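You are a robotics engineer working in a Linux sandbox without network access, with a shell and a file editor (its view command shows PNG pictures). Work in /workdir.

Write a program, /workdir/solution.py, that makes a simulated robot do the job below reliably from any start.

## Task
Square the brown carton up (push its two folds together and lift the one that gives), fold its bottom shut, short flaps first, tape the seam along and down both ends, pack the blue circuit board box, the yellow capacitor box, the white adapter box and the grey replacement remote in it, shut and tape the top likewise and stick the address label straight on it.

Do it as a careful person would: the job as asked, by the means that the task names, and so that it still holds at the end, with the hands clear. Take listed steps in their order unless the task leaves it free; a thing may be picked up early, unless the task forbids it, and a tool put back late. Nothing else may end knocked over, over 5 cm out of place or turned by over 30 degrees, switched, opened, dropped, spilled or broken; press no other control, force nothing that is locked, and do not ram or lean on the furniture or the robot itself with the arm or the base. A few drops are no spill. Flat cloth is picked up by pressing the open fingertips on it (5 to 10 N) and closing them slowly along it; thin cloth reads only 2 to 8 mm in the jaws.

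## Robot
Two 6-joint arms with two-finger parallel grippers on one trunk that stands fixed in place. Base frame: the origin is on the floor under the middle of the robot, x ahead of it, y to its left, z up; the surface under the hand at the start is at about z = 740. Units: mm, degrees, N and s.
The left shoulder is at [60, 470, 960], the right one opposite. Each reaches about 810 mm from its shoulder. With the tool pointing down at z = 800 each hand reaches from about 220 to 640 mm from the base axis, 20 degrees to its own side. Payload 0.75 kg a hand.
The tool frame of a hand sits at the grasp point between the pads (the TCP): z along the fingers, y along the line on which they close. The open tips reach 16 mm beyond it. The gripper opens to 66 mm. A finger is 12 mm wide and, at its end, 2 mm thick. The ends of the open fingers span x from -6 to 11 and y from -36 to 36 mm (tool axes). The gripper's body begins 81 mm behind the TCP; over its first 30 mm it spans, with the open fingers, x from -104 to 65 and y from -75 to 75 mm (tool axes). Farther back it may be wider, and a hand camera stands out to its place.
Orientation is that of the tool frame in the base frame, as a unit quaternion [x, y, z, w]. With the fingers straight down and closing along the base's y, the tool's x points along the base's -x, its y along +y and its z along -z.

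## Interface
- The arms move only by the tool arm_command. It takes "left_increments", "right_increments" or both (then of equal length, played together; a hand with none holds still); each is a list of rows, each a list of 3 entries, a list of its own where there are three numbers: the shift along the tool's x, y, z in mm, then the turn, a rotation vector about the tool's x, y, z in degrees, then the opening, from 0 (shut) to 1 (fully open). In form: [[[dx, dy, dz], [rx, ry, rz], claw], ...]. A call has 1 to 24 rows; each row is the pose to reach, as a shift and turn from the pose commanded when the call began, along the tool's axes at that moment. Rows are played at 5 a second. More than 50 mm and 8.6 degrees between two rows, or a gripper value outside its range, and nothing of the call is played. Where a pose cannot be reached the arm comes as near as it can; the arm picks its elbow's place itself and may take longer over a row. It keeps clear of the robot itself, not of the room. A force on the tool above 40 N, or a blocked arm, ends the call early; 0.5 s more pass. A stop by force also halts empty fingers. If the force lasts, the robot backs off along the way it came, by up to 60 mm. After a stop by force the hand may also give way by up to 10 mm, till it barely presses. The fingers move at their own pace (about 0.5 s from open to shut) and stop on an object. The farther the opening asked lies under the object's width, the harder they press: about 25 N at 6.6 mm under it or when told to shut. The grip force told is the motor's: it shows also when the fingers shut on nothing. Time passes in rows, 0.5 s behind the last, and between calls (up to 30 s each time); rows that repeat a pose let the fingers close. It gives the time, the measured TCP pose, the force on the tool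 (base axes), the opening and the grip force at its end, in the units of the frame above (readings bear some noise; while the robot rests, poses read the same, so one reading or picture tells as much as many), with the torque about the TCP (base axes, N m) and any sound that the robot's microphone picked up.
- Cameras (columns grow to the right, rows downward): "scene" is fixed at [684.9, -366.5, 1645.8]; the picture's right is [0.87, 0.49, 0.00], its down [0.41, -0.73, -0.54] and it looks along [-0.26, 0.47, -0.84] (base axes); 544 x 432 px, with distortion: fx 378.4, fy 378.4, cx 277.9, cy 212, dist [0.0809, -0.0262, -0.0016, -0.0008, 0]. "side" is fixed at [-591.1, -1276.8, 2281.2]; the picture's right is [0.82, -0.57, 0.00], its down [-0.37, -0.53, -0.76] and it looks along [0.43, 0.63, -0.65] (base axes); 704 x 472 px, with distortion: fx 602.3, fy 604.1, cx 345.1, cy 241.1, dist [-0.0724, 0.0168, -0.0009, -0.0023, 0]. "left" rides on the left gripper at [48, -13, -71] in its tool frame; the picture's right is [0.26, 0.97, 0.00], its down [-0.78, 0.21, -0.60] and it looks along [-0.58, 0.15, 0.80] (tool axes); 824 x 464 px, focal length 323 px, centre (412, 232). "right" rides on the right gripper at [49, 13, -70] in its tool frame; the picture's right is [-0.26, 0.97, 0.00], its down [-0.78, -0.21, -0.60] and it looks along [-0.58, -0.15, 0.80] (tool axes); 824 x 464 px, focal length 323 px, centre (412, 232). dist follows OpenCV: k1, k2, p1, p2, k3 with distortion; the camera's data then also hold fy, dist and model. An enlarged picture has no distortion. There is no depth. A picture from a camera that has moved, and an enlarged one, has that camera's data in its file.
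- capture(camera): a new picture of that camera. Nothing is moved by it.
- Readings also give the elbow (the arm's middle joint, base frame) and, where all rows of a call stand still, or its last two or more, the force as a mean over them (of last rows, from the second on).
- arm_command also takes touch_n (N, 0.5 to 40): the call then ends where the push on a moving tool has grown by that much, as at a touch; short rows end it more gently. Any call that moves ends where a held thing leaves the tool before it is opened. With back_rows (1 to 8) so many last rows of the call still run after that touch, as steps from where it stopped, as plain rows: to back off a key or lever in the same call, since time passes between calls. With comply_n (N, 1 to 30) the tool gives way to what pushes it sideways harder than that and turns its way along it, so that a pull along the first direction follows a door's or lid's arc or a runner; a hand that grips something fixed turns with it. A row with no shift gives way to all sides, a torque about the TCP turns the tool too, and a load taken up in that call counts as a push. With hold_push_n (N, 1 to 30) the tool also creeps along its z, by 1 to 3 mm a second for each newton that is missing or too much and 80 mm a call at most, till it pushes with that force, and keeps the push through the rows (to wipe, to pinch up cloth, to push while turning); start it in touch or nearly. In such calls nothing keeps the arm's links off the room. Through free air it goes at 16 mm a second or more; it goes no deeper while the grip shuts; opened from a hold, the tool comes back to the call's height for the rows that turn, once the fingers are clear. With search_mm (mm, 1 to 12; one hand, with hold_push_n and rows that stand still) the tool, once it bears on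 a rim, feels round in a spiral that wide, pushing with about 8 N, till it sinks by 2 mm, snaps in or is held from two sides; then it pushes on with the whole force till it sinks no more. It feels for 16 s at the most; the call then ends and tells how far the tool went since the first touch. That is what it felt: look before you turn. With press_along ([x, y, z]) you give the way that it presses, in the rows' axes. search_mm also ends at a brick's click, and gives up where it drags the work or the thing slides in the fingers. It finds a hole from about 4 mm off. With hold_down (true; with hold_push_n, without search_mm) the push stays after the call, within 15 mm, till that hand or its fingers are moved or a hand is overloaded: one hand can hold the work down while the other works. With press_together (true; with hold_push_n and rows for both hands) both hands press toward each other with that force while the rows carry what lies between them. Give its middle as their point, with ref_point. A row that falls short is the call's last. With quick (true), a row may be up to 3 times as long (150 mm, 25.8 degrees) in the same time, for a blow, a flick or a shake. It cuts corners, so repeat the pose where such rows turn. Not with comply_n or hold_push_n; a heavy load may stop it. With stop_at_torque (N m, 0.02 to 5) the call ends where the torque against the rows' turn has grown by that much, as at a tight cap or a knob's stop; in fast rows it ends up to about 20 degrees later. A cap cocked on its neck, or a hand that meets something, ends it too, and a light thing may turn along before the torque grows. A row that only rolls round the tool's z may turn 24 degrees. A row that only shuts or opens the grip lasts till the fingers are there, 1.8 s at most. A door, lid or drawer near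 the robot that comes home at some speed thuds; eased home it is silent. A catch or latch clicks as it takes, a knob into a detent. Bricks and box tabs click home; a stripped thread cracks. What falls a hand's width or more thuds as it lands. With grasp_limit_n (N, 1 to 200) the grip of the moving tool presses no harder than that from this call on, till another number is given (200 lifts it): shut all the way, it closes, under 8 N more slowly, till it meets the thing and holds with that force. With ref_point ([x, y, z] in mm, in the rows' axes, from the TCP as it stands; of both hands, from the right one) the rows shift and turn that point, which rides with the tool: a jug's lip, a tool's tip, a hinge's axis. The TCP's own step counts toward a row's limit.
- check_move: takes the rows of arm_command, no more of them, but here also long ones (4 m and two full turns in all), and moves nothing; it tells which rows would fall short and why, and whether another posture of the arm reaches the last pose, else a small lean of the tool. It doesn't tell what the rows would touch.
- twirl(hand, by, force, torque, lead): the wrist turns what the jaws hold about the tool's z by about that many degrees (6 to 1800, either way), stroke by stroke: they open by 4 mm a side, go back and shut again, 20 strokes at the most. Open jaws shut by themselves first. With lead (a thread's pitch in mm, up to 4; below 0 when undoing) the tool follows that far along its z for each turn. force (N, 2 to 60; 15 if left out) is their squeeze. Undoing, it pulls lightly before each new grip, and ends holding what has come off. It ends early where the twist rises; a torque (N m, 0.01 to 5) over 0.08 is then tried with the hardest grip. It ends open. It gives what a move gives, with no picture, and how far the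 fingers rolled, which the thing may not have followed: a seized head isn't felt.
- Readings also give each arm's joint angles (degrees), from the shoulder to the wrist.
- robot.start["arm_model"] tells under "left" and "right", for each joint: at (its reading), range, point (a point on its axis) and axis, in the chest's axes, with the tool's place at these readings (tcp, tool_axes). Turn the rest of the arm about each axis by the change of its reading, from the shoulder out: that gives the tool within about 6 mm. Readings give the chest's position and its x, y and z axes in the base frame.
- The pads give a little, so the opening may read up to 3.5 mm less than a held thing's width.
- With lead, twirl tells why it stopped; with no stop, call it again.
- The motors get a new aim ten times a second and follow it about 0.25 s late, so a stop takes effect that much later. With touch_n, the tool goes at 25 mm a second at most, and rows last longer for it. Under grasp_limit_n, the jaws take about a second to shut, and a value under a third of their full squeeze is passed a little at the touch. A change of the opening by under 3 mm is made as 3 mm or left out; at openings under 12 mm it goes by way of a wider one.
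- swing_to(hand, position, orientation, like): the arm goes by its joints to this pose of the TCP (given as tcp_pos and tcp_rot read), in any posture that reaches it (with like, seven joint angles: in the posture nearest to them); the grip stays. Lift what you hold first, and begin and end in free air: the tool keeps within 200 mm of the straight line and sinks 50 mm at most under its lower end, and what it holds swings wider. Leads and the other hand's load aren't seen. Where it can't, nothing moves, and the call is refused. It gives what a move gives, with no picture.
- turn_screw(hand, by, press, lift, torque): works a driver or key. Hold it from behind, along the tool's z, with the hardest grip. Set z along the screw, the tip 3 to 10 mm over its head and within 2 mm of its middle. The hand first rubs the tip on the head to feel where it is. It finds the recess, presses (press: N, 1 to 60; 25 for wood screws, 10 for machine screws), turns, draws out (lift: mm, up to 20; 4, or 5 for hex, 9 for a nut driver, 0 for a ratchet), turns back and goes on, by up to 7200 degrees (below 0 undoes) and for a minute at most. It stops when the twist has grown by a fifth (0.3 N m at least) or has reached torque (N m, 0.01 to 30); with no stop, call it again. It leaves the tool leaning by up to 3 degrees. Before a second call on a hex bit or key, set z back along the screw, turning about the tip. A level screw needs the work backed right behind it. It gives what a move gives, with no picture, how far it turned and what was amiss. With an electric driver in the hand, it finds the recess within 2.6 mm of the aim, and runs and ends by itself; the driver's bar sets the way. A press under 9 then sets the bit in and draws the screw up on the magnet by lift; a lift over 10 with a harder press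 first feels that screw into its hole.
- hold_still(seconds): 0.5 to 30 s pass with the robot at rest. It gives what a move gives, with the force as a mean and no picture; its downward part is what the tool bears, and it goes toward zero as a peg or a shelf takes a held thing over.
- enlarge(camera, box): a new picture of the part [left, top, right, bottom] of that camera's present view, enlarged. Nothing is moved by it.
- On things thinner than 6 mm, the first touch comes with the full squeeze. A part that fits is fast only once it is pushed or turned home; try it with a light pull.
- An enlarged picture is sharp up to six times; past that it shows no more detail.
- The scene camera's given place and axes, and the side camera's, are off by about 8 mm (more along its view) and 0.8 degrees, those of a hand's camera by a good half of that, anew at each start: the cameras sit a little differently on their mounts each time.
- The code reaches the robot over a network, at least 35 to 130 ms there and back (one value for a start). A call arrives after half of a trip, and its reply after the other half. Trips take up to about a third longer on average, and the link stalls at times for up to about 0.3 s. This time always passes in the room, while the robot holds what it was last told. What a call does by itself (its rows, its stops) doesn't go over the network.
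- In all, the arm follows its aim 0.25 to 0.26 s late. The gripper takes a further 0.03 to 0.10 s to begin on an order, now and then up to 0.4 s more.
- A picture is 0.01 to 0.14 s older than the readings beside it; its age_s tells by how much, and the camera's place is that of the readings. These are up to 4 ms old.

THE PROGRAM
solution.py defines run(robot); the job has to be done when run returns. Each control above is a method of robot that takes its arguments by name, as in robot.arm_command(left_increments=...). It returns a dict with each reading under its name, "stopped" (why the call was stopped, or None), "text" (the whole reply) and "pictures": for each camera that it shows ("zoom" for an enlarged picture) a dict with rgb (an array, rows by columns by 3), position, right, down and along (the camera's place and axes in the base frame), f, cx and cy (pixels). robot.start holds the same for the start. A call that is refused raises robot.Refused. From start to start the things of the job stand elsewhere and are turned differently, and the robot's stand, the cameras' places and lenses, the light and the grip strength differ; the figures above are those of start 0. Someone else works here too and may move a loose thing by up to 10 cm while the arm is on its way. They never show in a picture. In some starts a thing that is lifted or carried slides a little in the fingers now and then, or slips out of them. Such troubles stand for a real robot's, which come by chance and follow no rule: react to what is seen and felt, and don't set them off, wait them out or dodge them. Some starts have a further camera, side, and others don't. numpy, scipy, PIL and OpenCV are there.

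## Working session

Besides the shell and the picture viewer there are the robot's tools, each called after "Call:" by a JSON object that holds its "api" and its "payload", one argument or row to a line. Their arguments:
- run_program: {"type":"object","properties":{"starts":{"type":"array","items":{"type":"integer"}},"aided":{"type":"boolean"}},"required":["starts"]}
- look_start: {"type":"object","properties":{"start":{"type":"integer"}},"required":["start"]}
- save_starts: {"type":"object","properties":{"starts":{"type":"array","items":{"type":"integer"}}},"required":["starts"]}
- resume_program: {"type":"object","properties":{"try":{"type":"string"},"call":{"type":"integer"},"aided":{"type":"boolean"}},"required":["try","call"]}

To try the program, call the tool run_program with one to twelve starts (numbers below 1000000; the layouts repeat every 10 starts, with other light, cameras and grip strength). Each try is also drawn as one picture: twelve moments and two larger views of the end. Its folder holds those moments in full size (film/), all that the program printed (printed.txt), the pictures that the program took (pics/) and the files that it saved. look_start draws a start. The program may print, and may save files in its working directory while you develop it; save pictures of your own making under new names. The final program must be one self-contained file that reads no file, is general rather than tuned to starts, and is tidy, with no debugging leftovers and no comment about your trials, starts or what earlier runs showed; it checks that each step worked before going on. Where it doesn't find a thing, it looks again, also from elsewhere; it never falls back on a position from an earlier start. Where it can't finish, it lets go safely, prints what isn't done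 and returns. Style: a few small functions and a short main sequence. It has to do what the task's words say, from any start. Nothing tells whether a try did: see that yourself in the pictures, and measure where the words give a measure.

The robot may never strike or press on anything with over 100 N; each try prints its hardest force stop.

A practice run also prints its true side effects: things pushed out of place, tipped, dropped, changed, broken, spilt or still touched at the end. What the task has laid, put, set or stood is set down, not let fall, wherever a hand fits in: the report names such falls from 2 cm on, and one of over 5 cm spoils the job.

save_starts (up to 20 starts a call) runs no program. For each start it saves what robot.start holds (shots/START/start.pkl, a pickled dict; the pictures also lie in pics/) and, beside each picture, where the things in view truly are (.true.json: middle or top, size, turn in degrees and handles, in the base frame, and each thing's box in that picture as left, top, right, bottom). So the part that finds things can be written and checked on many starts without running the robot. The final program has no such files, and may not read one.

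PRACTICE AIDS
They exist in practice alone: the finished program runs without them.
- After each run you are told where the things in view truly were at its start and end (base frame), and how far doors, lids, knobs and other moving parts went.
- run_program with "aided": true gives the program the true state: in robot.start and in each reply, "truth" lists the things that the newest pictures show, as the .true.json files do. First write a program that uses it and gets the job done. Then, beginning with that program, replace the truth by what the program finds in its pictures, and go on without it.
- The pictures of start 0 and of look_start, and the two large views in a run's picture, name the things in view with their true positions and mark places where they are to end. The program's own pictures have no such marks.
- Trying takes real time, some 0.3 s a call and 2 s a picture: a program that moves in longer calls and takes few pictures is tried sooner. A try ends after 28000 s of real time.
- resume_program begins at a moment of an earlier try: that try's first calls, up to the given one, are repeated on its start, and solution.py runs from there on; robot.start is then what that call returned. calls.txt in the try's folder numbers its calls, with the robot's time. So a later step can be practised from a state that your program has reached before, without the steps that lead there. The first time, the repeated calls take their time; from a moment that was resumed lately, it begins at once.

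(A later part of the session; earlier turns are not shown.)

```bash
cd /workdir/runs && cut -c1-170 082_start144/log.txt | head -32; for d in 082_start*; do [ $d = 082_start144 ] && continue; echo "== ${d:9} gun $(grep -h " gun \[" $d/log.txt | grep -o "q[-0-9.]* " | tr -d 'q' | sort -n | head -1) held $(grep -h " held \[" $d/log.txt | grep -o "q[-0-9.]* " | tr -d 'q' | sort -n | head -1) box $(grep -h " box \[\| lying \[" $d/log.txt | grep -v "_r" | grep -o "q[-0-9.]* " | tr -d 'q' | sort -n | head -4 | tr -d '\n')"; grep -h "RAISE\|STOP\|TXT" $d/log.txt | grep -v "heard: snap" | cut -c1-150 | head -6; done
```

```text
-- 0 calibrate
calibration 15983 0.15 2761 3902
-- 1 clear_gun_away
1 153s gun [ 414.3 -108.6  798.2   -5.1] q0.91 2 | red ta[ 414 -108  769]y-6.0t0
2 188s gun [ 413.7 -109.8  795.4   -5.3] q0.96 2 | red ta[ 414 -108  769]y-6.0t0
3 197s lift r:e[ 2  0 -4]F[  4   7 -10]w22 ROLLER[406  95  -7] lean86 tilt89 yaw127 red ta[ 415 -108  795]y-6.0t1 w2
STOP 199.2 stopped in row 6 (right hand): the held thing left the tool; the commanded pose is now the measured one
RAISE stopped in row 6 (right hand): the held thing left the tool ['move_gun', 'take_gun', 'shift', 'go', 'move']
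clear_gun_away: stopped in row 6 (right hand): the held thing left the tool
WITHDRAW 199.2 
4 199s mishap r:e[0 0 0]F[-1 -1 -1]w0 ROLLER[441  40 -30] lean90 tilt90 yaw-104 blue c[347 505 753]y112.0t0 yellow[499 377 755]y68.0t0 white [491 510 757]y-87.0t0 grey r[
5 216s gun [ 388.  -113.   798.5  338.7] q0.90 2 | red ta[ 387 -112  769]y-22.0t0
6 227s gun [ 386.7 -113.4  795.2  -21.8] q0.96 2 | red ta[ 387 -112  769]y-22.0t0
TXT 230.9 right hand out of reach, approached as far as the arm can: row 4 (row 4: the arm would meet the robot's body; short by 16.0 mm and
TXT 231.8 right hand out of reach, approached as far as the arm can: row 1 (row 1: the arm would meet the robot's body; short by 18.0 mm and
TXT 233.4 right hand out of reach, approached as far as the arm can: row 1 (row 1: the arm would meet the robot's body; short by 10.0 mm and
7 242s gun [ 386.6 -113.4  795.   -21.8] q0.96 2 | red ta[ 387 -112  769]y-22.0t0
TXT 246.4 right hand out of reach, approached as far as the arm can: row 4 (row 4: the arm would meet the robot's body; short by 25.0 mm and
TXT 247.2 right hand out of reach, approached as far as the arm can: row 1 (row 1: the arm would meet the robot's body; short by 16.0 mm and
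TXT 248.9 right hand out of reach, approached as far as the arm can: row 1 (row 1: the arm would meet the robot's body; short by 9.0 mm and 
8 258s gun [ 386.6 -113.3  794.9  -21.8] q0.96 2 | red ta[ 387 -112  769]y-22.0t0
TXT 262.0 right hand out of reach, approached as far as the arm can: row 3 (row 3: the arm would meet the robot's body; short by 4.0 mm and 
TXT 262.8 right hand out of reach, approached as far as the arm can: row 1 (row 1: the arm would meet the robot's body; short by 15.0 mm and
TXT 264.6 right hand out of reach, approached as far as the arm can: row 1 (row 1: the arm would meet the robot's body; short by 10.0 mm and
9 274s gun [ 386.4 -113.6  795.3  -21.8] q0.96 2 | red ta[ 387 -112  769]y-22.0t0
TXT 277.6 right hand out of reach, approached as far as the arm can: row 4 (row 4: the arm would meet the robot's body; short by 26.0 mm and
TXT 278.5 right hand out of reach, approached as far as the arm can: row 1 (row 1: the arm would meet the robot's body; short by 16.0 mm and
TXT 280.1 right hand out of reach, approached as far as the arm can: row 1 (row 1: the arm would meet the robot's body; short by 9.0 mm and 
10 289s gun [ 386.7 -113.5  794.9  -21.8] q0.96 2 | red ta[ 387 -112  769]y-22.0t0
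TXT 292.8 right hand out of reach, approached as far as the arm can: row 4 (row 4: the arm would meet the robot's body; short by 23.0 mm and
TXT 293.6 right hand out of reach, approached as far as the arm can: row 1 (row 1: the arm would meet the robot's body; short by 15.0 mm and
TXT 295.2 right hand out of reach, approached as far as the arm can: row 1 (row 1: the arm would meet the robot's body; short by 10.0 mm and
== 100 gun 0.88  held 0.96  box 0.83 0.85 0.87 0.87 
== 105 gun 0.93  held 0.97  box 0.81 0.85 0.88 0.88 
== 106 gun 0.84  held 0.97  box 0.79 0.82 0.85 0.86 
== 107 gun 0.91  held 0.97  box 0.73 0.77 0.79 0.79 
== 122 gun 0.83  held 0.96  box 0.75 0.76 0.79 0.84 
RAISE the carton lifts instead of opening ['_run_module_as_main', '_run_code', 'square_carton']
STOP 362.6 stopped in row 8 (left hand): the arm was blocked (hand on something outside); the commanded pose is now the measured one
RAISE stopped in row 8 (left hand): the arm was blocked (hand on something outside) ['withdraw', 'rest', 'travel', 'go', 'move']
TXT 365.8 heard: thud
== 138 gun 0.91  held 0.96  box 0.82 0.85 0.87 0.87 
== 139 gun 0.86  held 0.97  box 0.83 0.87 0.88 0.89 
== 141 gun 0.77  held 0.96  box 0.79 0.81 0.85 0.88 
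== 143 gun 0.91  held 0.97  box 0.79 0.81 0.84 0.87 
== 159 gun 0.91  held 0.97  box 0.78 0.80 0.82 0.87 
== 36 gun 0.77  held 0.96  box 0.81 0.84 0.85 0.87 
```

```bash
cd /workdir/dev; wc -l src/*.py; cat src/1_base.py
```

```text
  353 src/1_base.py
  146 src/2_see.py
  161 src/3_find.py
  140 src/4_gun.py
  386 src/5_carton.py
   92 src/6_tape.py
  265 src/7_pack.py
   74 src/8_main.py
 1617 total
"""Squares up a flat carton, shuts and tapes its bottom, packs it, shuts and tapes its top and labels it.

Units are mm, degrees, N and s; poses are in the base frame. The arms and cameras are first calibrated
against each other. Every later step finds its work in fresh pictures and is checked before the next.
"""
import contextlib
import itertools
import re
from collections import namedtuple

import cv2
import numpy as np
from numpy.linalg import norm
from scipy.optimize import least_squares
from scipy.spatial.transform import Rotation

X, Y, Z = np.eye(3)
TABLE = 740


class Trouble(Exception):
    """A step has failed."""


class Missing(Trouble):
    """A thing is not found on the bench."""


def tries(trouble, count=3):
    """Count the tries of a loop that is left on success."""
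    yield from range(count)
    raise Trouble(trouble)


# ---------------------------------------------------------------- geometry

def vec(*values):
    return np.array(values if len(values) > 1 else values[0], float)


def unit(v):
    return v / norm(v)


def sin(angle):
    return np.sin(np.radians(angle))


def cos(angle):
    return np.cos(np.radians(angle))


def turn(rotvec):
    return Rotation.from_rotvec(rotvec, degrees=True).as_matrix()


def rotvec(R):
    return Rotation.from_matrix(R).as_rotvec(degrees=True)


def heading(azimuth):
    return vec(cos(azimuth), sin(azimuth), 0)


def azimuth(v):
    return np.degrees(np.arctan2(v[1], v[0]))


def frame(z, x):
    """Axes with the given z, and x as near as can be to the given one."""
    y = unit(np.cross(z, x))
    return np.column_stack([np.cross(y, unit(z)), y, unit(z)])


def leaning(toward, angle):
    """Tool axes with the fingers down and leaning toward a level direction; the jaws close across it."""
    return frame(toward * sin(angle) - Z * cos(angle), -toward * cos(angle) - Z * sin(angle))


# ---------------------------------------------------------------- arms

SHOULDER = {'left': vec(60, 470, 960), 'right': vec(60, -470, 960)}
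MIRROR = {'left': vec(-1, 1, 1, -1, 1, -1), 'right': np.ones(6)}
UPPER_ARM, FOREARM, HAND, TIP = vec(60, 0, 300), 300, 200, 16
LOWEST, HIGHEST = vec(-175, -104, 2, -175, 0, -175), vec(175, 70, 178, 175, 126, 175)
STIFFNESS = vec(2.7, 4.6, 4.0, 1.3, 4.0, 0.25)    # N m per degree
JAWS = 66

Way = namedtuple('Way', 'p R claw push', defaults=(None,) * 4)    # what is None stays as it is


def lifted(way, height):
    return Way(way.p + Z * height, way.R, way.claw)


def backed(way, distance):
    return Way(way.p - way.R[:, 2] * distance, way.R, way.claw)


def tips(point, R, claw=None, push=None):
    """The way that has the fingers' very ends at a point."""
    return Way(point - R[:, 2] * TIP, R, claw, push)


def forward(side, q):
    """The joints' places and axes, and the tool's place and axes, at joint angles q."""
    places, axes, p, R = [], [], SHOULDER[side], np.eye(3)
    links = (0 * Z, UPPER_ARM, 0 * Z, FOREARM * Z, 0 * Z, HAND * Z)
    for angle, axis, link in zip(q, vec(Z, Y, Y, Z, Y, Z) * MIRROR[side][:, None], links):
        places.append(p)
        axes.append(R @ axis)
        R = R @ turn(axis * angle)
        p = p + R @ link
    return vec(places), vec(axes), p, R


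def inverse(side, p, R):
    """Joint angles, elbow up and wrist bent forward, for a pose of the tool; the arm stretches if it is too far."""
    def corner(a, b, opposite):
        return np.degrees(np.arccos(np.clip((a * a + b * b - opposite ** 2) / (2 * a * b), -1, 1)))
    wrist, upper, bent = p - R[:, 2] * HAND - SHOULDER[side], norm(UPPER_ARM), azimuth(UPPER_ARM[[2, 0]])
    q1 = azimuth(wrist)
    q2 = azimuth((wrist[2], norm(wrist[:2]))) - corner(upper, norm(wrist), FOREARM) - bent
    q3 = 180 - corner(upper, FOREARM, norm(wrist)) + bent
    M = (turn(Z * q1) @ turn(Y * (q2 + q3))).T @ R
    return vec(q1, q2, q3, azimuth(M[:, 2]), azimuth((M[2, 2], norm(M[2, :2]))), azimuth(M[2] * (-1, 1, 1))) * MIRROR[side]


def true_pose(side, q, fault):
    """Where the tool is when the motors read q; fault holds the joints' offsets and the shoulder's shift and tilt."""
    p, R = forward(side, q + fault[:6])[2:]
    tilt = turn([*fault[9:11], 0])
    return SHOULDER[side] + fault[6:9] + tilt @ (p - SHOULDER[side]), tilt @ R


class Arm:
    """What one arm has been asked to do, and the order that makes its soft joints do that."""

    def __init__(self, side):
        self.side, self.fault, self.claw = side, np.zeros(17), 1
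        self.weight, self.lever = 0, np.zeros(3)    # of a held tool, and from the hand to where that tool works
        self.source = None                          # the way at which a held thing was picked up
        self.adrift = False                         # a row has fallen short, so the robot's aim is not known

    def restart(self, q, sent):
        self.q, self.sent, self.push = q, sent, np.zeros(3)
        self.p, self.R = true_pose(self.side, q, self.fault)
        self.sense, self.trim = np.zeros(6), np.zeros(6)

    def joints(self, p, R):
        back, base = turn([*self.fault[9:11], 0]).T, SHOULDER[self.side]
        return inverse(self.side, base + back @ (p - base - self.fault[6:9]), back @ R) - self.fault[:6]

    def order(self, p, R, claw, push, share):
        """The pose to command so that the tool gets to p, R and pushes there, given sag and friction."""
        q = self.joints(p, R)
        if np.abs(q - self.q).max() > 60 or (q < LOWEST - 8).any() or (q > HIGHEST + 8).any():
            raise Trouble(f'the {self.side} hand cannot reach {p.round()}')
        self.sense = np.clip(self.sense + (q - self.q) / 0.15, -1, 1)
        self.p, self.R, self.q, self.claw, self.push = p, R, q, claw, push
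        places, axes, tool, _ = forward(self.side, q)
        spans = np.diff([*places[[1, 2, 4]], tool], axis=0) @ heading(azimuth(places[4] - places[0])) / 300
        sag = vec(0, 0.15 + spans @ (0.98, 0.7, 0.38), 0.28, 0, 0, 0)
        friction = vec(0.16, max(0.4, 0.6 + spans @ (0.36, 0.29, 0)), 0.42, 0.17, 0.24, 0.17)
        moments = np.cross(tool + R @ self.lever - places, push * share) + np.cross(tool - places, Z * self.weight)
        aim = q - sag + 0.9 * friction * self.sense + self.trim + (moments * axes).sum(1) / 1000 / STIFFNESS
        return (*forward(self.side, np.clip(aim, LOWEST + 1, HIGHEST - 1))[2:], claw)


def between(start, end, k):
    return start[0] + (end[0] - start[0]) * k, start[1] @ turn(rotvec(start[1].T @ end[1]) * k)


def steps_needed(start, end, shift, angle):
    return int(max(norm(end[0] - start[0]) / shift, norm(rotvec(start[1].T @ end[1])) / angle)) + 1


class Bot:
    """Moves the hands by true poses and takes calibrated pictures."""

    def __init__(self, robot):
        self.robot, self.reply = robot, robot.start
        self.scene_fault, self.cast = np.zeros(6), {}
        self.gun = self.gun_home = None               # where the tape gun lies, and where it belongs
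        self.taken = self.grip = None                 # how it was taken, and how it now sits in the hand
        self.place, self.rim = WORK_PLACE, ON_LEGS    # where the standing carton was left
        self.feeder = None                            # the middle and axes of the label on its feeder
        self.lifted = set()                           # the names of the things that have been in a hand
        self.arm = {side: Arm(side) for side in SHOULDER}
        self.restart()
        self.lens = {name: View(robot.start['pictures'][name]) for name in ('scene', *SHOULDER)}
        for side, arm in self.arm.items():
            self.lens[side] = self.lens[side].seen_from(*arm.sent)

    def restart(self):
        for side, arm in self.arm.items():
            R = Rotation.from_quat(self.reply[side + '_tcp_rot']).as_matrix()
            arm.restart(self.angles(side), (vec(self.reply[side + '_tcp_pos']), R))

    def angles(self, side):
        return np.delete(self.reply[side + '_joint angles'], 2)

    def pose(self, side):
        return true_pose(side, self.angles(side), self.arm[side].fault)

    def above(self, side):
        """How much higher a hand is than it was asked to be."""
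        return self.pose(side)[0][2] - self.arm[side].p[2]

    def miss(self, side):
        """How far a hand is from where it was asked to be."""
        return norm(self.pose(side)[0] - self.arm[side].p)

    def width(self, side):
        return self.reply[side + '_width']

    def limbs(self):
        """Points all along both arms."""
        poses = [forward(side, self.angles(side)) for side in SHOULDER]
        return np.vstack([np.linspace(a, b, 7) for places, _, tool, _ in poses for a, b in zip(places, [*places[1:], tool])])

    def move(self, ways, step=30, swing=6):
        """Lead each hand through its list of ways, in step with the other; where a push gets too hard, ease it."""
        arms, legs = [self.arm[side] for side in ways], list(zip(*ways.values()))
        for share in (1, 0.5, 0):
            rows, ends = self.plan(arms, legs, share, step, swing)
            done = self.play(arms, rows)
            if done == len(rows):
                return
            legs = ends[done][0]
            if not ends[done][1] or 'force' not in self.reply['stopped']:
                break
        raise Trouble(self.reply['stopped'].split(';')[0])

    def plan(self, arms, legs, share, step, swing):
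        """The rows of orders, and for each the legs that are left and whether a push is meant there."""
        rows, ends = [[arm.sent for arm in arms]], []
        for n, leg in enumerate(legs):
            starts = [Way(arm.p, arm.R, arm.claw, arm.push) for arm in arms]
            idle = [start if way.p is None else start._replace(push=0 * Z) for start, way in zip(starts, leg)]
            goals = [Way(*(old if new is None else new for old, new in zip(*pair))) for pair in zip(idle, leg)]
            count = max(max(steps_needed(a, b, step, swing), int(norm(b.push - a.push) / 4)) for a, b in zip(starts, goals))
            for k in np.arange(1, count + 1) / count:
                last = rows[-1]
                orders = [arm.order(*between(a, b, k), b.claw, a.push + (b.push - a.push) * k, share)
                          for arm, a, b in zip(arms, starts, goals)]
                parts = max(steps_needed(a, b, 49, 8.5) for a, b in zip(last, orders))
                rows += [[(*between(a, b, (i + 1) / parts), b[2]) for a, b in zip(last, orders)] for i in range(parts)]
                ends += [([goals] + legs[n + 1:], any(way.push.any() for way in starts + goals))] * parts
        return rows[1:], ends

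    def play(self, arms, rows):
        """The number of rows that were played to their end."""
        for first in range(0, len(rows), 24):
            increments, batch = {}, rows[first:first + 24]
            for arm, poses in zip(arms, zip(*batch)):
                p0, R0 = arm.sent
                increments[arm.side + '_increments'] = [
                    [((p - p0) @ R0).tolist(), rotvec(R0.T @ R).tolist(), float(claw)] for p, R, claw in poses]
            self.reply = self.robot.arm_command(**increments)
            for arm, pose in zip(arms, batch[-1]):
                arm.sent = pose[:2]
                arm.adrift |= arm.side + ' hand out of reach' in self.reply['text']
            if self.reply['stopped']:
                self.restart()
                row = re.search(r'row (\d+)', self.reply['stopped'])
                return min(first + (int(row[1]) if row else 24), len(rows)) - 1
        return len(rows)

    def go(self, side, *ways, **pace):
        self.move({side: ways}, **pace)

    def both(self, *pairs, **pace):
        self.move(dict(zip(SHOULDER, zip(*pairs))), **pace)

    def shift(self, side, *shifts, **pace):
        self.go(side, *[Way(self.arm[side].p + shift) for shift in shifts], **pace)

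    def grasp(self, side, claw=0):
        """Shut or open the jaws, and tell how far apart they end."""
        self.go(side, Way(claw=claw), *[Way()] * 4)
        return self.width(side)

    def settle(self, *sides):
        """In free air, take out what the model of sag and friction has missed."""
        for side in sides * 2:
            arm = self.arm[side]
            if self.miss(side) > 1.5:
                miss = arm.q - self.angles(side)
                clear = np.abs(miss) > 0.1
                arm.trim = np.clip(arm.trim + clear * miss * np.where(miss * arm.sense > 0, 1, 0.3), -2, 2)
                arm.sense = np.where(clear, np.sign(miss), arm.sense)
                self.go(side, Way())

    def travel(self, side, way, height=1030):
        """Up to a safe height, over by the joints, and down to the way."""
        def raised(p, R):
            p = vec(p[0], p[1], max(p[2], height))
            wrist = p - R[:, 2] * HAND - SHOULDER[side]
            return p - heading(azimuth(wrist)) * max(0, norm(wrist[:2]) - np.sqrt(565 ** 2 - wrist[2] ** 2)), R
        arm = self.arm[side]
        q0, q1 = arm.joints(*raised(arm.p, arm.R)), arm.joints(*raised(way.p, way.R))
        shares = np.linspace(0, 1, int(np.abs(q1 - q0).max() / 5) + 2)
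        over = [Way(*raised(*true_pose(side, q0 + (q1 - q0) * k, arm.fault))) for k in shares]
        arm.trim = np.zeros(6)
        self.go(side, *over, Way(claw=way.claw), step=40, swing=8)
        if arm.adrift:
            self.swing(side, arm.q)
        self.go(side, way, step=40, swing=8)

    def swing(self, side, q):
        """Let the robot find its own way to a posture."""
        p, R = forward(side, q)[2:]
        self.reply = self.robot.swing_to(hand=side, position=p.tolist(), orientation=Rotation.from_matrix(R).as_quat().tolist(),
                                         like=np.insert(q, 2, 0).tolist())
        self.arm[side].restart(q, (p, R))
        self.arm[side].adrift = False

    def wait(self, seconds):
        for _ in range(seconds // 15):
            self.reply = self.robot.hold_still(seconds=15)

    def level(self, height):
        """The calibration leaves all heights open by a common amount; take that much off them."""
        self.scene_fault[2] -= height
        for arm in self.arm.values():
            arm.fault[8] -= height
            arm.p = arm.p - Z * height

    def camera(self, name, q=None):
        """Where a camera is told to be and where it truly is, both as a frame that its lens is fixed in."""
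        if name == 'scene':
            told = self.lens[name].place
            return (told, np.eye(3)), (told + self.scene_fault[:3], turn(self.scene_fault[3:]))
        q, fault = self.angles(name) if q is None else q, self.arm[name].fault
        p, R = true_pose(name, q, fault)
        return forward(name, q)[2:], (p + R @ fault[11:14], R @ turn(fault[14:]))

    def look(self, name, middle, radius):
        """An enlarged view of a ball in space, or None if that camera does not see its middle."""
        told, true = self.camera(name)
        lens = self.lens[name] if name == 'scene' else self.lens[name].moved_to(*true)
        size = vec(lens.rgb.shape[1::-1])
        spot, depth = lens.project(middle), lens.depth(middle)
        if depth < 30 or (spot < 0).any() or (spot > size).any():
            return None
        half = np.clip(lens.f * radius / depth, size[0] / 12, size / 2)
        spot = np.clip(spot, half, size - half)
        box = [int(v) for v in (*(spot - half), *(spot + half))]
        picture = self.robot.enlarge(camera=name, box=box)['pictures']['zoom']
        view = View({**picture, 'cast': self.cast.get(name)}).seen_from(*told).moved_to(*true)
        view.screens = [spot for spot in self.limbs() if 400 < view.depth(spot) < depth]
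        return view
```

```bash
cd /workdir/dev; cat src/4_gun.py; cat src/8_main.py
```

```text
# ---------------------------------------------------------------- tape gun

# The tool in the gun's axes. The first grip is the one for taping; the others serve where the gun lies awkwardly.
GRIPS = [(vec(-195, 33, -4), turn(Y * -lean) @ frame(-Z, x)) for lean, x in ((46, X), (10, -X), (10, X), (35, -X), (-15, X))]
PARKING = vec(168, -176, 862), turn(Z * 21)    # on the robot's stand
GUN_WEIGHT, ROCKING = 5, 0.007                 # it rocks in the jaws by so many degrees per N mm


def gun_way(grip, p, G, push=None):
    return Way(p + G @ grip[0], G @ grip[1], None, push)


def see_gun(bot, middle, radius, angles=range(0, 360, 20)):
    """The pose of the gun where it lies, on the bench or on the stand; None if it is not seen about there."""
    def pose(v):
        return v[:3] - turn(Z * v[3]) @ GUN_MIDDLE, turn(Z * v[3])
    views = [view for name in ('scene', 'right') for view in [bot.look(name, middle, 190 + radius)] if view]
    steps = range(-radius, radius + 1, 30)
    guesses = [(x, y, GUN_MIDDLE[2] + (PARKING[0][2] if x < 190 else TABLE + 29), angle)
               for x, y in middle[:2] + lattice(steps, steps) for angle in angles]
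    v, quality = cover(views, lambda v: gun_shape(*pose(v)), guesses, (20, 20, 4, 10))
    seen('gun', v, quality, views, gun_shape(*pose(v)))
    return pose(v) if quality > 0.6 else None


def feel_gun(bot):
    """See how the gun sits in the jaws, for it creeps under its own weight."""
    def pose(v):
        G = R @ taken.T @ turn(v[3:])
        return p - G @ v[:3], G
    (p, R), (hold, held), taken = bot.pose('right'), bot.grip, bot.taken[1]
    views = [bot.look('right', p, 300)]
    v, quality = cover(views, lambda v: gun_shape(*pose(v)), [(*hold, *rotvec(taken @ held.T))], (6, 1, 4, 2, 7, 4))
    seen('held', v, quality, views, gun_shape(*pose(v)))
    if quality < 0.6 or bot.width('right') < 17:
        raise Trouble('the tape gun has left the hand')
    bot.grip = v[:3], turn([-v[3], -v[4], 0]) @ taken
    bot.arm['right'].lever = -v[:3] @ bot.grip[1]


def seek_gun(bot):
    for spot in [vec(460, -150, 800), vec(400, -280, 800), vec(400, 50, 800), vec(100, -200, 890)]:
        found = see_gun(bot, spot, 150)
        if not found:
            bot.travel('right', watching(vec(spot[0] / 3 + 130, spot[1] - 150, 1060), spot))
            found = see_gun(bot, spot, 150)
        if found:
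            return found
    raise Trouble('the tape gun is nowhere to be seen')


def leeway(grip, start, goal):
    """How far the arm's joints stay from their limits while it carries the gun from one place to another."""
    ends = gun_way(grip, *start), gun_way(grip, *goal)
    route = ends[0], lifted(ends[0], 160), lifted(ends[1], 110), ends[1]
    q = [inverse('right', *between(a, b, k)) for a, b in zip(route, route[1:]) for k in np.linspace(0, 1, 12)]
    q = np.unwrap(q, period=360, axis=0)
    return min((q - LOWEST).min(), (HIGHEST - q).min())


def take_gun(bot, goal, grips):
    """Look again from just above the gun, then take it by the handle, with a grip that gets it to the goal, and lift it."""
    for _ in tries('the tape gun cannot be taken', 5):
        p, G = bot.gun or seek_gun(bot)
        grip = max(grips, key=lambda grip: min(15, leeway(grip, (p, G), goal)))
        bot.travel('right', lifted(gun_way(grip, p, G), 140)._replace(claw=1), 1000)
        bot.gun = see_gun(bot, p + G @ GUN_MIDDLE, 60, [azimuth(G[:, 0])])
        if not bot.gun or norm(bot.gun[0] - p) > 30:
            continue
        way = gun_way(grip, *bot.gun)
        bot.go('right', lifted(way, 45)._replace(claw=0.8))
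        bot.settle('right')
        bot.go('right', way, step=12)
        if 17 < bot.grasp('right') < 27:
            break
        bot.go('right', Way(claw=0.8), Way(), lifted(way, 60))
    bot.taken, bot.grip, bot.arm['right'].weight = grip, (grip[0], turn(Y * -8) @ grip[1]), GUN_WEIGHT
    bot.gun_home = bot.gun_home or (vec(*bot.gun[0][:2], TABLE + 29), bot.gun[1])
    bot.shift('right', Z * 30, step=8)
    probe('lift', 'gun')
    bot.shift('right', Z * 130, step=20)


def lay_gun(bot, p, G):
    """Set the gun down; its drooping nose lands first and turns it back in the jaws."""
    arm = bot.arm['right']
    bot.go('right', gun_way(bot.taken, p + Z * 110, G), step=25)
    bot.go('right', gun_way(bot.taken, p + Z * 70, G), step=15)
    bot.settle('right')
    arm.weight, arm.lever = 0, 0 * Z
    bot.go('right', gun_way(bot.taken, p - Z * 2, G, -Z * 2), step=6)
    probe('laid', 'gun')
    bot.grasp('right', 0.8)
    bot.grip = None
    bot.shift('right', Z * 140, step=20)
    bot.gun = see_gun(bot, p + G @ GUN_MIDDLE, 30, [azimuth(G[:, 0])])
    rest(bot)


def move_gun(bot, p, G):
    """Carry the gun to a place, until it is seen to lie there."""
    for _ in tries('the tape gun does not stay where it is put', 4):
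        bot.gun = bot.gun or seek_gun(bot)
        if norm(bot.gun[0] - p) < 35 and norm(rotvec(G.T @ bot.gun[1])) < 15:
            return
        take_gun(bot, (p, G), GRIPS)
        lay_gun(bot, p, G)


def swing_gun(grip, p, G):
    """Ways that take the gun from over where it lies to where it hangs ready, its weight always on one side."""
    start, ready, angle = gun_way(grip, p + Z * 140, G).p, vec(330, -330, 1080), azimuth(G[:, 0])
    return [Way(start + (ready - start) * k + Z * 50 * sin(180 * k),
                turn(Z * (angle - (115 + angle) * k)) @ turn(Y * 46 * min(1, 2 * k)) @ grip[1]) for k in np.linspace(0, 1, 11)]


def clear_gun_away(bot):
    """The gun lies where the carton is to be worked on, so it waits on the robot's stand."""
    move_gun(bot, *PARKING)


def fetch_gun(bot):
    take_gun(bot, PARKING, GRIPS[:1])
    bot.go('right', *swing_gun(bot.taken, *bot.gun))
    feel_gun(bot)


def park_gun(bot):
    """Swing the gun back from where it hangs ready, or from wherever on that way it is, and lay it on the stand."""
    ways = swing_gun(bot.taken, *PARKING)
    nearest = np.argmin([norm(rotvec(way.R.T @ bot.arm['right'].R)) for way in ways])
    bot.go('right', *ways[nearest::-1])
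    lay_gun(bot, *PARKING)


def return_gun(bot):
    put_box(bot, LABEL_PLACE, SHUT)
    move_gun(bot, *bot.gun_home)


# ---------------------------------------------------------------- the job

STEPS = [
    ('calibrate arms and cameras', calibrate),
    ('clear the tape gun away', clear_gun_away),
    ('measure the height of the bench', level_bench),
    ('open the carton', open_carton),
    ('square the carton', square_carton),
    ('stand it bottom up', stand_up),
    ('shut and tape the bottom', shut_and_tape),
    ('turn the carton over', turn_over),
    ('spread the top flaps', open_top),
    ('find the label feeder', see_feeder),
    ('pack the blue box', pack, BLUE_BOX, 0, 8, 0 * Y),
    ('pack the yellow box', pack, YELLOW_BOX, 69, 8, -20 * Y),
    ('pack the white box', pack, WHITE_BOX, -69, 8, 20 * Y),
    ('pack the remote', pack, REMOTE, 0, 41, 8 * X),
    ('shut and tape the top', shut_and_tape),
    ('put the tape gun back', return_gun),
    ('stick the label on', stick_label)]


def withdraw(bot):
    """After a mishap, put back what is still held and get both hands clear."""
    for side, arm in reversed(bot.arm.items()):
        arm.restart(bot.angles(side), arm.sent)
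        held = bot.width(side) > 12
        if side == 'right' and bot.grip and held:
            bot.shift(side, Z * 80, step=15)
            park_gun(bot)
        elif arm.source and held:
            bot.travel(side, backed(arm.source, 80)._replace(claw=0))
            lower(bot, side, arm.source, 30)
            let_go(bot, side)
        else:
            if side == 'right' and bot.grip:
                bot.gun = bot.grip = None
            arm.source, arm.weight, arm.lever = None, 0, 0 * Z
            bot.grasp(side, max(arm.claw, 0.3))
            bot.shift(side, Z * 10 - arm.R[:, 2] * 30, step=10)
    rest(bot)


def recover(bot):
    """Withdraw; if that fails again and again, leave the way out to the robot."""
    for _ in range(3):
        with contextlib.suppress(Trouble, bot.robot.Refused):
            return withdraw(bot)
    for side, way in RESTING.items():
        with contextlib.suppress(Trouble, bot.robot.Refused):
            bot.swing(side, bot.arm[side].joints(way.p, way.R))


def attempt(bot, step, *details):
    """Do a step, starting it afresh after each mishap; tells whether it is done."""
    for _ in range(4):
        try:
            step(bot, *details)
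            return True
        except (Trouble, bot.robot.Refused) as trouble:
            print(f'{step.__name__}: {trouble}')
            recover(bot)
    return False


def run(robot):
    bot = Bot(robot)
    for n, (_, *step) in enumerate(STEPS):
        if not attempt(bot, *step):
            print('Not done:', ', '.join(words for words, *_ in STEPS[n:]))
            return
    print('The carton is packed, taped and labelled.')
```

```bash
cd /workdir/dev; ls runs | tail -15; cut -c1-260 runs/082_start144/log.txt | head -70; cat runs/082_start144/printed.txt 2>/dev/null | head -20; ls runs/082_start144 | head -30
```

```text
ls: cannot access 'runs': No such file or directory
cut: runs/082_start144/log.txt: No such file or directory
ls: cannot access 'runs/082_start144': No such file or directory
```

```bash
cd /workdir/dev; cat src/2_see.py src/3_find.py
```

```text
# ---------------------------------------------------------------- pictures

class View:
    """A picture with the place and axes of its camera."""

    def __init__(self, picture):
        self.picture, self.rgb, self.f = picture, picture['rgb'], picture['f']
        self.place, self.screens = vec(picture['position']), []    # screens are places where an arm is in the way
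        self.axes = turn(rotvec(np.column_stack([picture[k] for k in ('right', 'down', 'along')])))

    def moved_to(self, p, R):
        view = View(self.picture)
        view.place, view.axes = p + R @ self.place, R @ self.axes
        return view

    def seen_from(self, p, R):
        return self.moved_to(-p @ R, R.T)

    def depth(self, points):
        return (points - self.place) @ self.axes[:, 2]

    def project(self, points):
        d = (points - self.place) @ self.axes
        return d[..., :2] / np.maximum(d[..., 2:], 1) * self.f + (self.picture['cx'], self.picture['cy'])

    def sample(self, image, points):
        return cv2.remap(image, self.project(points).astype(np.float32), None, cv2.INTER_LINEAR)

    def colours(self):
        """The log colours, taken from the grey of the table."""
        colours = cv2.GaussianBlur(log_colours(self.rgb), None, 0.8) - self.picture['cast']
        grey = (np.abs(colours[..., 1:]).max(2) < 0.12) & (colours[..., 0] > -0.8)
        return colours - (np.median(colours[grey], 0) if grey.sum() > 1000 else 0)


def log_colours(rgb):
    """Brightness, red over green and green over blue."""
    return np.float32(np.log(rgb + 8.0) @ vec((1 / 3, 1, 0), (1 / 3, -1, 1), (1 / 3, 0, -1)))


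def colour_cast(views):
    """How a camera shows the light grey that most of the bench has."""
    pixels = np.vstack([log_colours(view.rgb[::4, ::4]).reshape(-1, 3) for view in views])
    return np.median(pixels[pixels[:, 0] >= np.median(pixels[:, 0])], 0)


def grid(corner, across, down, width, height):
    rows, columns = np.indices((height, width))
    return corner + columns[..., None] * across + rows[..., None] * down


# ---------------------------------------------------------------- calibration

POSTURES = [(5, 15, 75, 5, 90, -50), (5, 10, 130, 105, 65, -125), (10, 20, 115, 100, 95, -20), (5, 25, 90, 80, 90, 25),
            (65, 35, 70, -40, 100, 40), (65, 40, 65, -60, 80, 85), (65, 15, 120, -80, 60, 120),
            (60, 10, 125, -105, 40, 60), (60, 30, 60, -55, 85, -85), (55, 30, 65, -45, 55, -115)]
ARM_SPREAD = [1, 0.3, 0.3, 3, 3, 3] + [5, 4, 2] + [0.2] * 2 + [4] * 3 + [0.3] * 3
SPREAD = vec(ARM_SPREAD * 2 + [7] * 3 + [0.6] * 3)


def features(view):
    """Keypoints, descriptors and rays of the view, laid flat on the back of the bench and on its top."""
    grey, found = cv2.cvtColor(view.rgb, cv2.COLOR_RGB2GRAY), []
    for corner, down, height in ((vec(810, 600, 1060), unit(vec(-0.42, 0, -1)), 400), (vec(750, 600, 760), -X, 520)):
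        keys, descriptors = cv2.SIFT_create(1000, enable_precise_upscale=True).detectAndCompute(
            view.sample(grey, grid(corner, -Y, down, 1300, height)), None)
        spots = vec([key.pt for key in keys]).reshape(-1, 2)
        rays = corner + spots @ vec(-Y, down) - view.place
        found.append((spots, descriptors, rays / norm(rays, axis=1)[:, None]))
    return found


def shared_rays(one, other):
    """Pairs of rays that meet in the same point of some flat thing."""
    for (spots, descriptors, rays), (spots2, descriptors2, rays2) in zip(one, other):
        if min(len(spots), len(spots2)) < 10:
            continue
        pairs = np.array([(a.queryIdx, a.trainIdx) for a, b in cv2.BFMatcher().knnMatch(descriptors, descriptors2, 2)
                          if a.distance < 0.75 * b.distance])
        while len(pairs) >= 10:
            flat = cv2.findHomography(spots[pairs[:, 0]], spots2[pairs[:, 1]], cv2.RANSAC, 1.5, maxIters=400)[1][:, 0] > 0
            if flat.sum() < 10:
                break
            yield from zip(rays[pairs[flat, 0]], rays2[pairs[flat, 1]])
            pairs = pairs[~flat]


def calibrate(bot):
    """Look at the bench from many postures and find the faults of arms and cameras that make all rays meet."""
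    shots = []
    for side in SHOULDER:
        rest(bot)
        for q in POSTURES:
            bot.travel(side, Way(*forward(side, vec(q))[2:], 1), 930)
            bot.go(side, Way())
            shots.append((side, bot.angles(side), View(bot.robot.capture(camera=side)['pictures'][side])))
    rest(bot)
    for spot in [vec(730, y, 870) for y in (-380, -220, 30, 160, 290)] + [vec(600, 480, 790), vec(430, 470, 760), vec(480, -260, 760)]:
        shots += [('scene', None, view) for view in [bot.look('scene', spot, 130)] if view]
    bot.cast = {name: colour_cast([view for camera, _, view in shots if camera == name]) for name in bot.lens}
    found = [features(view) for _, _, view in shots]
    i, j, ray, ray2 = map(np.array, zip(*[(i, j, *rays) for i, j in itertools.combinations(range(len(shots)), 2)
                                          if shots[i][0] != 'scene' for rays in shared_rays(found[i], found[j])]))

    def gaps(faults):
        bot.arm['left'].fault, bot.arm['right'].fault, bot.scene_fault = np.split(faults, (17, 34))
        places, turns = [], []
        for name, q, view in shots:
            told, true = bot.camera(name, q)
            turns.append(true[1] @ told[1].T)
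            places.append(true[0] + turns[-1] @ (view.place - told[0]))
        base = vec(places)[j] - vec(places)[i]
        a, b = np.einsum('nij,nj->ni', vec(turns)[i], ray), np.einsum('nij,nj->ni', vec(turns)[j], ray2)
        return 320 * (np.cross(base, a) * b).sum(1) / np.hypot(norm(np.cross(base, a), axis=1), norm(np.cross(base, b), axis=1))

    def misfit(faults, pixels):
        e = gaps(faults) / pixels
        return np.r_[e / (1 + e * e) ** 0.4 / 2, faults / SPREAD]

    faults = 0 * SPREAD
    for pixels in (10, 3, 1, 0.4):
        faults = least_squares(misfit, faults, x_scale=SPREAD, max_nfev=8, args=(pixels,)).x
    gap = np.abs(gaps(faults))
    for arm in bot.arm.values():
        arm.p, arm.R = true_pose(arm.side, arm.q, arm.fault)
    note('calibration', len(gap), float(np.median(gap)), int((gap[j >= 20] < 1).sum()), int((gap[(i < 10) & (j >= 10) & (j < 20)] < 1).sum()))
    if np.median(gap) > 0.5:
        raise Trouble('the pictures do not agree')


def watching(place, target):
    """The way at which a hand's camera has the target in sight above the fingers."""
    off = target - place - Z * 70
    return Way(place, leaning(unit(off * (1, 1, 0)), azimuth((-off[2], norm(off[:2]))) - 20), 1)


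# The hands rest out of the way and out of the scene camera's sight lines, their own cameras toward the work.
RESTING = {'left': watching(vec(380, 330, 1060), vec(430, 20, 790)), 'right': watching(vec(300, -600, 1060), vec(430, 20, 790))}


def rest(bot, *sides):
    for side in sides or SHOULDER:
        if norm(bot.arm[side].p - RESTING[side].p) > 20:
            bot.travel(side, RESTING[side])


# ---------------------------------------------------------------- finding things

def best(score, guess, spread, rounds=20):
    """The values about the guess that score highest, by an evolution strategy that is started twice."""
    random, middle = np.random.default_rng(0), vec(guess)
    for width in (1, 0.3):
        shape = np.diag(vec(spread) * width) ** 2
        for _ in range(rounds):
            trials = random.multivariate_normal(0 * middle, shape, 48)
            elite = trials[np.argsort([-score(middle + trial) for trial in trials])[:10]]
            middle, shape = middle + elite.mean(0), 0.55 * shape + 0.045 * elite.T @ elite
    return middle


# A thing's top is drawn as rectangles (x, y, length, width, colour), the first of them its outline.
# One with enough fine print is told by that, so that the hand's shadow on it does not matter.
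Thing = namedtuple('Thing', 'name side top marks fine', defaults=[True])
PAPER, TEXT, INK, RED = (0.45, 0, 0), (-0.05, 0, 0), (-0.9, 0, 0), (-0.1, 0.7, 0.05)
BLUE_BOX = Thing('blue box', 'left', TABLE + 26, [
    (0, 0, 125, 55, (-0.45, -0.42, -0.52)), (0, 0, 86, 33, PAPER), (0, 7.5, 75, 7, TEXT), (0, -6.5, 67, 11, TEXT)])
YELLOW_BOX = Thing('yellow box', 'left', TABLE + 30, [
    (0, 0, 85, 50, (-0.1, 0.2, 0.8)), (0, 0, 58, 30, PAPER), (0, 7, 51, 6, TEXT), (0, -6, 51, 6, TEXT)])
WHITE_BOX = Thing('white box', 'left', TABLE + 34, [
    (0, 0, 90, 52, (0.38, 0, 0)), (0, 0, 62, 31, PAPER), (0, 8, 56, 5, TEXT), (0, -6, 56, 9, TEXT)])
REMOTE = Thing('remote', 'right', TABLE + 19, [
    (0, 0, 150, 42, (0.05, 0, -0.06)), (-23, 0, 23, 23, INK), (-23, 0, 10, 10, PAPER), (58.5, 10, 7, 7, RED),
    (-52.5, -9, 5, 16, RED), (-52.5, 13.5, 5, 7, (-0.4, -0.4, -0.6)), (-52.5, 4.5, 5, 7, (0, 0.2, 0.8)),
    *[(x, y, 7.5, 7.5, INK) for x in (7, 19, 31, 43) for y in (-12, 0, 12)]])
LABEL = Thing('label', 'left', TABLE + 75, [
    (0, 0, 114, 76, (1.1, 0, 0)), (-35, 0, 25, 48, (0.4, 0, 0)), (-6, 7, 4, 48, (0.7, 0, 0)), (46, 9, 5, 44, (0.5, 0, 0))], False)
MARGIN, SHADOW = 7, 8    # the table that is drawn round a top, and the softness of shadows


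def drawing(thing, pixel):
    """Places in a thing's top and the colours there."""
    half = vec(thing.marks[0][2:4]) / 2 + MARGIN
    y, x = np.mgrid[-half[1]:half[1]:0.5, -half[0]:half[0]:0.5]
    image = np.zeros((*x.shape, 3))
    for u, v, length, width, colour in thing.marks:
        image[(abs(x - u) < length / 2) & (abs(y - v) < width / 2)] = colour
    image = cv2.GaussianBlur(image, None, 2)
    image[..., 0] -= thing.fine * cv2.GaussianBlur(image[..., 0], None, 2 * SHADOW, borderType=cv2.BORDER_REPLICATE)
    layers = [cv2.resize(layer, None, fx=0.5 / pixel, fy=0.5 / pixel, interpolation=cv2.INTER_AREA)
              for layer in (np.dstack([x, y, 0 * x]), image)]
    return layers[0], layers[1].astype(np.float32)


def unshaded(view, place):
    """The view's colours without the soft changes of light that shadows make about a place."""
    def blurred(image):
        small = cv2.resize(image, None, fx=0.25, fy=0.25, interpolation=cv2.INTER_AREA)
        return cv2.resize(cv2.GaussianBlur(small, None, SHADOW * view.f / view.depth(place) / 4), image.shape[::-1])
    colours = view.colours()
    lit = np.float32(colours[..., 0] > -1.25)
    colours[..., 0] -= blurred(colours[..., 0] * lit) / (blurred(lit) + 0.001)
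    return colours


def find(view, thing, around, radius, ignore=None):
    """The middle and heading of the top that looks most like the thing's, and how alike they are (up to 1)."""
    colours, matches = np.clip(unshaded(view, around) if thing.fine else view.colours(), -1, 1), []
    if ignore is not None and view.depth(ignore).min() > 10:
        cv2.fillConvexPoly(colours, cv2.convexHull(np.int32(view.project(ignore))), (0, 0, 0))
    spots, image = drawing(thing, 2)
    size = int(radius + spots[..., 0].max())
    for angle in range(0, 360, 8):
        along, across = 2 * heading(angle), 2 * heading(angle + 90)
        plan = grid(around - (along + across) * size / 2, along, across, size, size)
        fits = cv2.matchTemplate(view.sample(colours, plan) + np.float32(np.random.rand(size, size, 3) / 8), image, cv2.TM_CCOEFF_NORMED)
        _, likeness, _, (column, row) = cv2.minMaxLoc(fits)
        matches.append((likeness, *(plan[row, column] - turn(Z * angle) @ spots[0, 0]), angle))
    spots, image = drawing(thing, 1)

    def alike(v):
        return cv2.matchTemplate(view.sample(colours, v[:3] + spots @ turn(Z * v[3]).T), image, cv2.TM_CCOEFF_NORMED)[0, 0]

    rough = max(matches)[1:]
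    v = best(lambda v: alike(v) - ((v[2] - around[2]) / 60) ** 2, rough, (2, 2, 3, 3), 8)
    return v[:3], v[3], alike(v)


def warmth(colours):
    return np.minimum(colours[..., 1] / 0.2, (colours[..., 1] + colours[..., 2]) / 0.46) * 3 - 1.5


def redness(colours):
    return (colours[..., 1] - colours[..., 2] - 0.2) * 8


def votes(view, hue):
    """From 1 where the picture has a hue to -1 where it has not, and near 0 where glare or the robot may hide it."""
    colours = view.colours()
    lacking = np.clip(np.minimum(2.5 * colours[..., 0] + 2.5, 25 - view.rgb[..., 0] / 10), 0.1, 1)
    for spot in view.screens:
        cv2.circle(lacking, view.project(spot).astype(int).tolist(), int(75 * view.f / view.depth(spot)), 0.05, -1)
    sure = np.clip(hue(colours), -lacking, np.clip(2 * colours[..., 0] + 3.6, 0, 1))
    return cv2.resize(sure, None, fx=0.5, fy=0.5, interpolation=cv2.INTER_AREA)


def cover(views, shape, guesses, spread):
    """The values at which a shape (for each hue, its convex parts) best covers the views, and how well (up to 1)."""
    guesses, spread = vec(guesses), vec(spread)
    maps = [(view, hue, votes(view, hue)) for view in views for hue in shape(guesses[0])]

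    def covered(values, measure=np.asarray):
        parts, total = shape(values), 0
        for view, hue, image in maps:
            mask = np.zeros(image.shape, np.uint8)
            for part in parts[hue]:
                cv2.fillConvexPoly(mask, cv2.convexHull(np.int32((view.project(part) - 0.5) * 8)), 1, shift=4)
            total += cv2.countNonZero(mask) * cv2.mean(measure(image), mask)[0]
        return total

    values = max((best(lambda v: covered(v) - 30 * norm((v - guess) / spread) ** 2, guess, spread)
                  for guess in sorted(guesses, key=covered)[-3:]), key=covered)
    return values, covered(values) / (1 + covered(values, np.abs))


def lattice(*spans):
    return vec(list(itertools.product(*spans)))


def disc(x, y, radius, heights):
    return vec([(x + radius * cos(a), y + radius * sin(a), z) for a in range(0, 360, 15) for z in heights])


# The gun's axes: from the roller's middle, x away from the handle, y toward the roll, z along the roller.
HANDLE, HUB, ROLL = lattice((-294, -160), (22.5, 44), (-16, 13)), disc(-105, 59, 36.7, [27.5]), disc(-105, 59, 53.5, [-32, 28])
GUN_MIDDLE = vec(-141.5, 50.5, 29)


def gun_shape(p, G):
    handle, hub, roll = (p + part @ G.T for part in (HANDLE, HUB, ROLL))
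    return {redness: [handle, hub], warmth: [handle, roll]}


LENGTH, WIDTH, HEIGHT, FLAP = 225, 155, 101, 75


def carton_shape(p, C, shear, upper, lower):
    """Walls and flaps about the carton's middle, x along it and z up its tube.

    Flaps go in the order far, near, left, right, by their angle from the wall's plane; at 90 they are shut.
    """
    along, across = X * LENGTH / 2, heading(shear) * WIDTH / 2
    parts = []
    for k, (out, half) in enumerate([(along, across), (-along, across), (across, along), (-across, along)]):
        edge, inward = vec(out + half, out - half), -unit(out - unit(half) * (out @ unit(half)))
        parts.append(np.vstack([edge + Z * HEIGHT / 2, edge - Z * HEIGHT / 2]))
        for up, angle in ((Z, upper[k]), (-Z, lower[k])):
            hinge = edge - vec(unit(half), -unit(half)) * 2 + up * (HEIGHT / 2 + 4 * (k > 1) * sin(angle))
            parts.append(np.vstack([hinge, hinge + FLAP * (up * cos(angle) + inward * sin(angle))]))
    return {warmth: [p + part @ C.T for part in parts]}


def views_of(bot, middle, radius):
    """Pictures of a ball in space from all cameras that are outside it and see it."""
    views = [bot.look(name, middle, radius) for name in bot.lens if norm(bot.camera(name)[1][0] - middle) > radius]
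    return [view for view in views if view]
```

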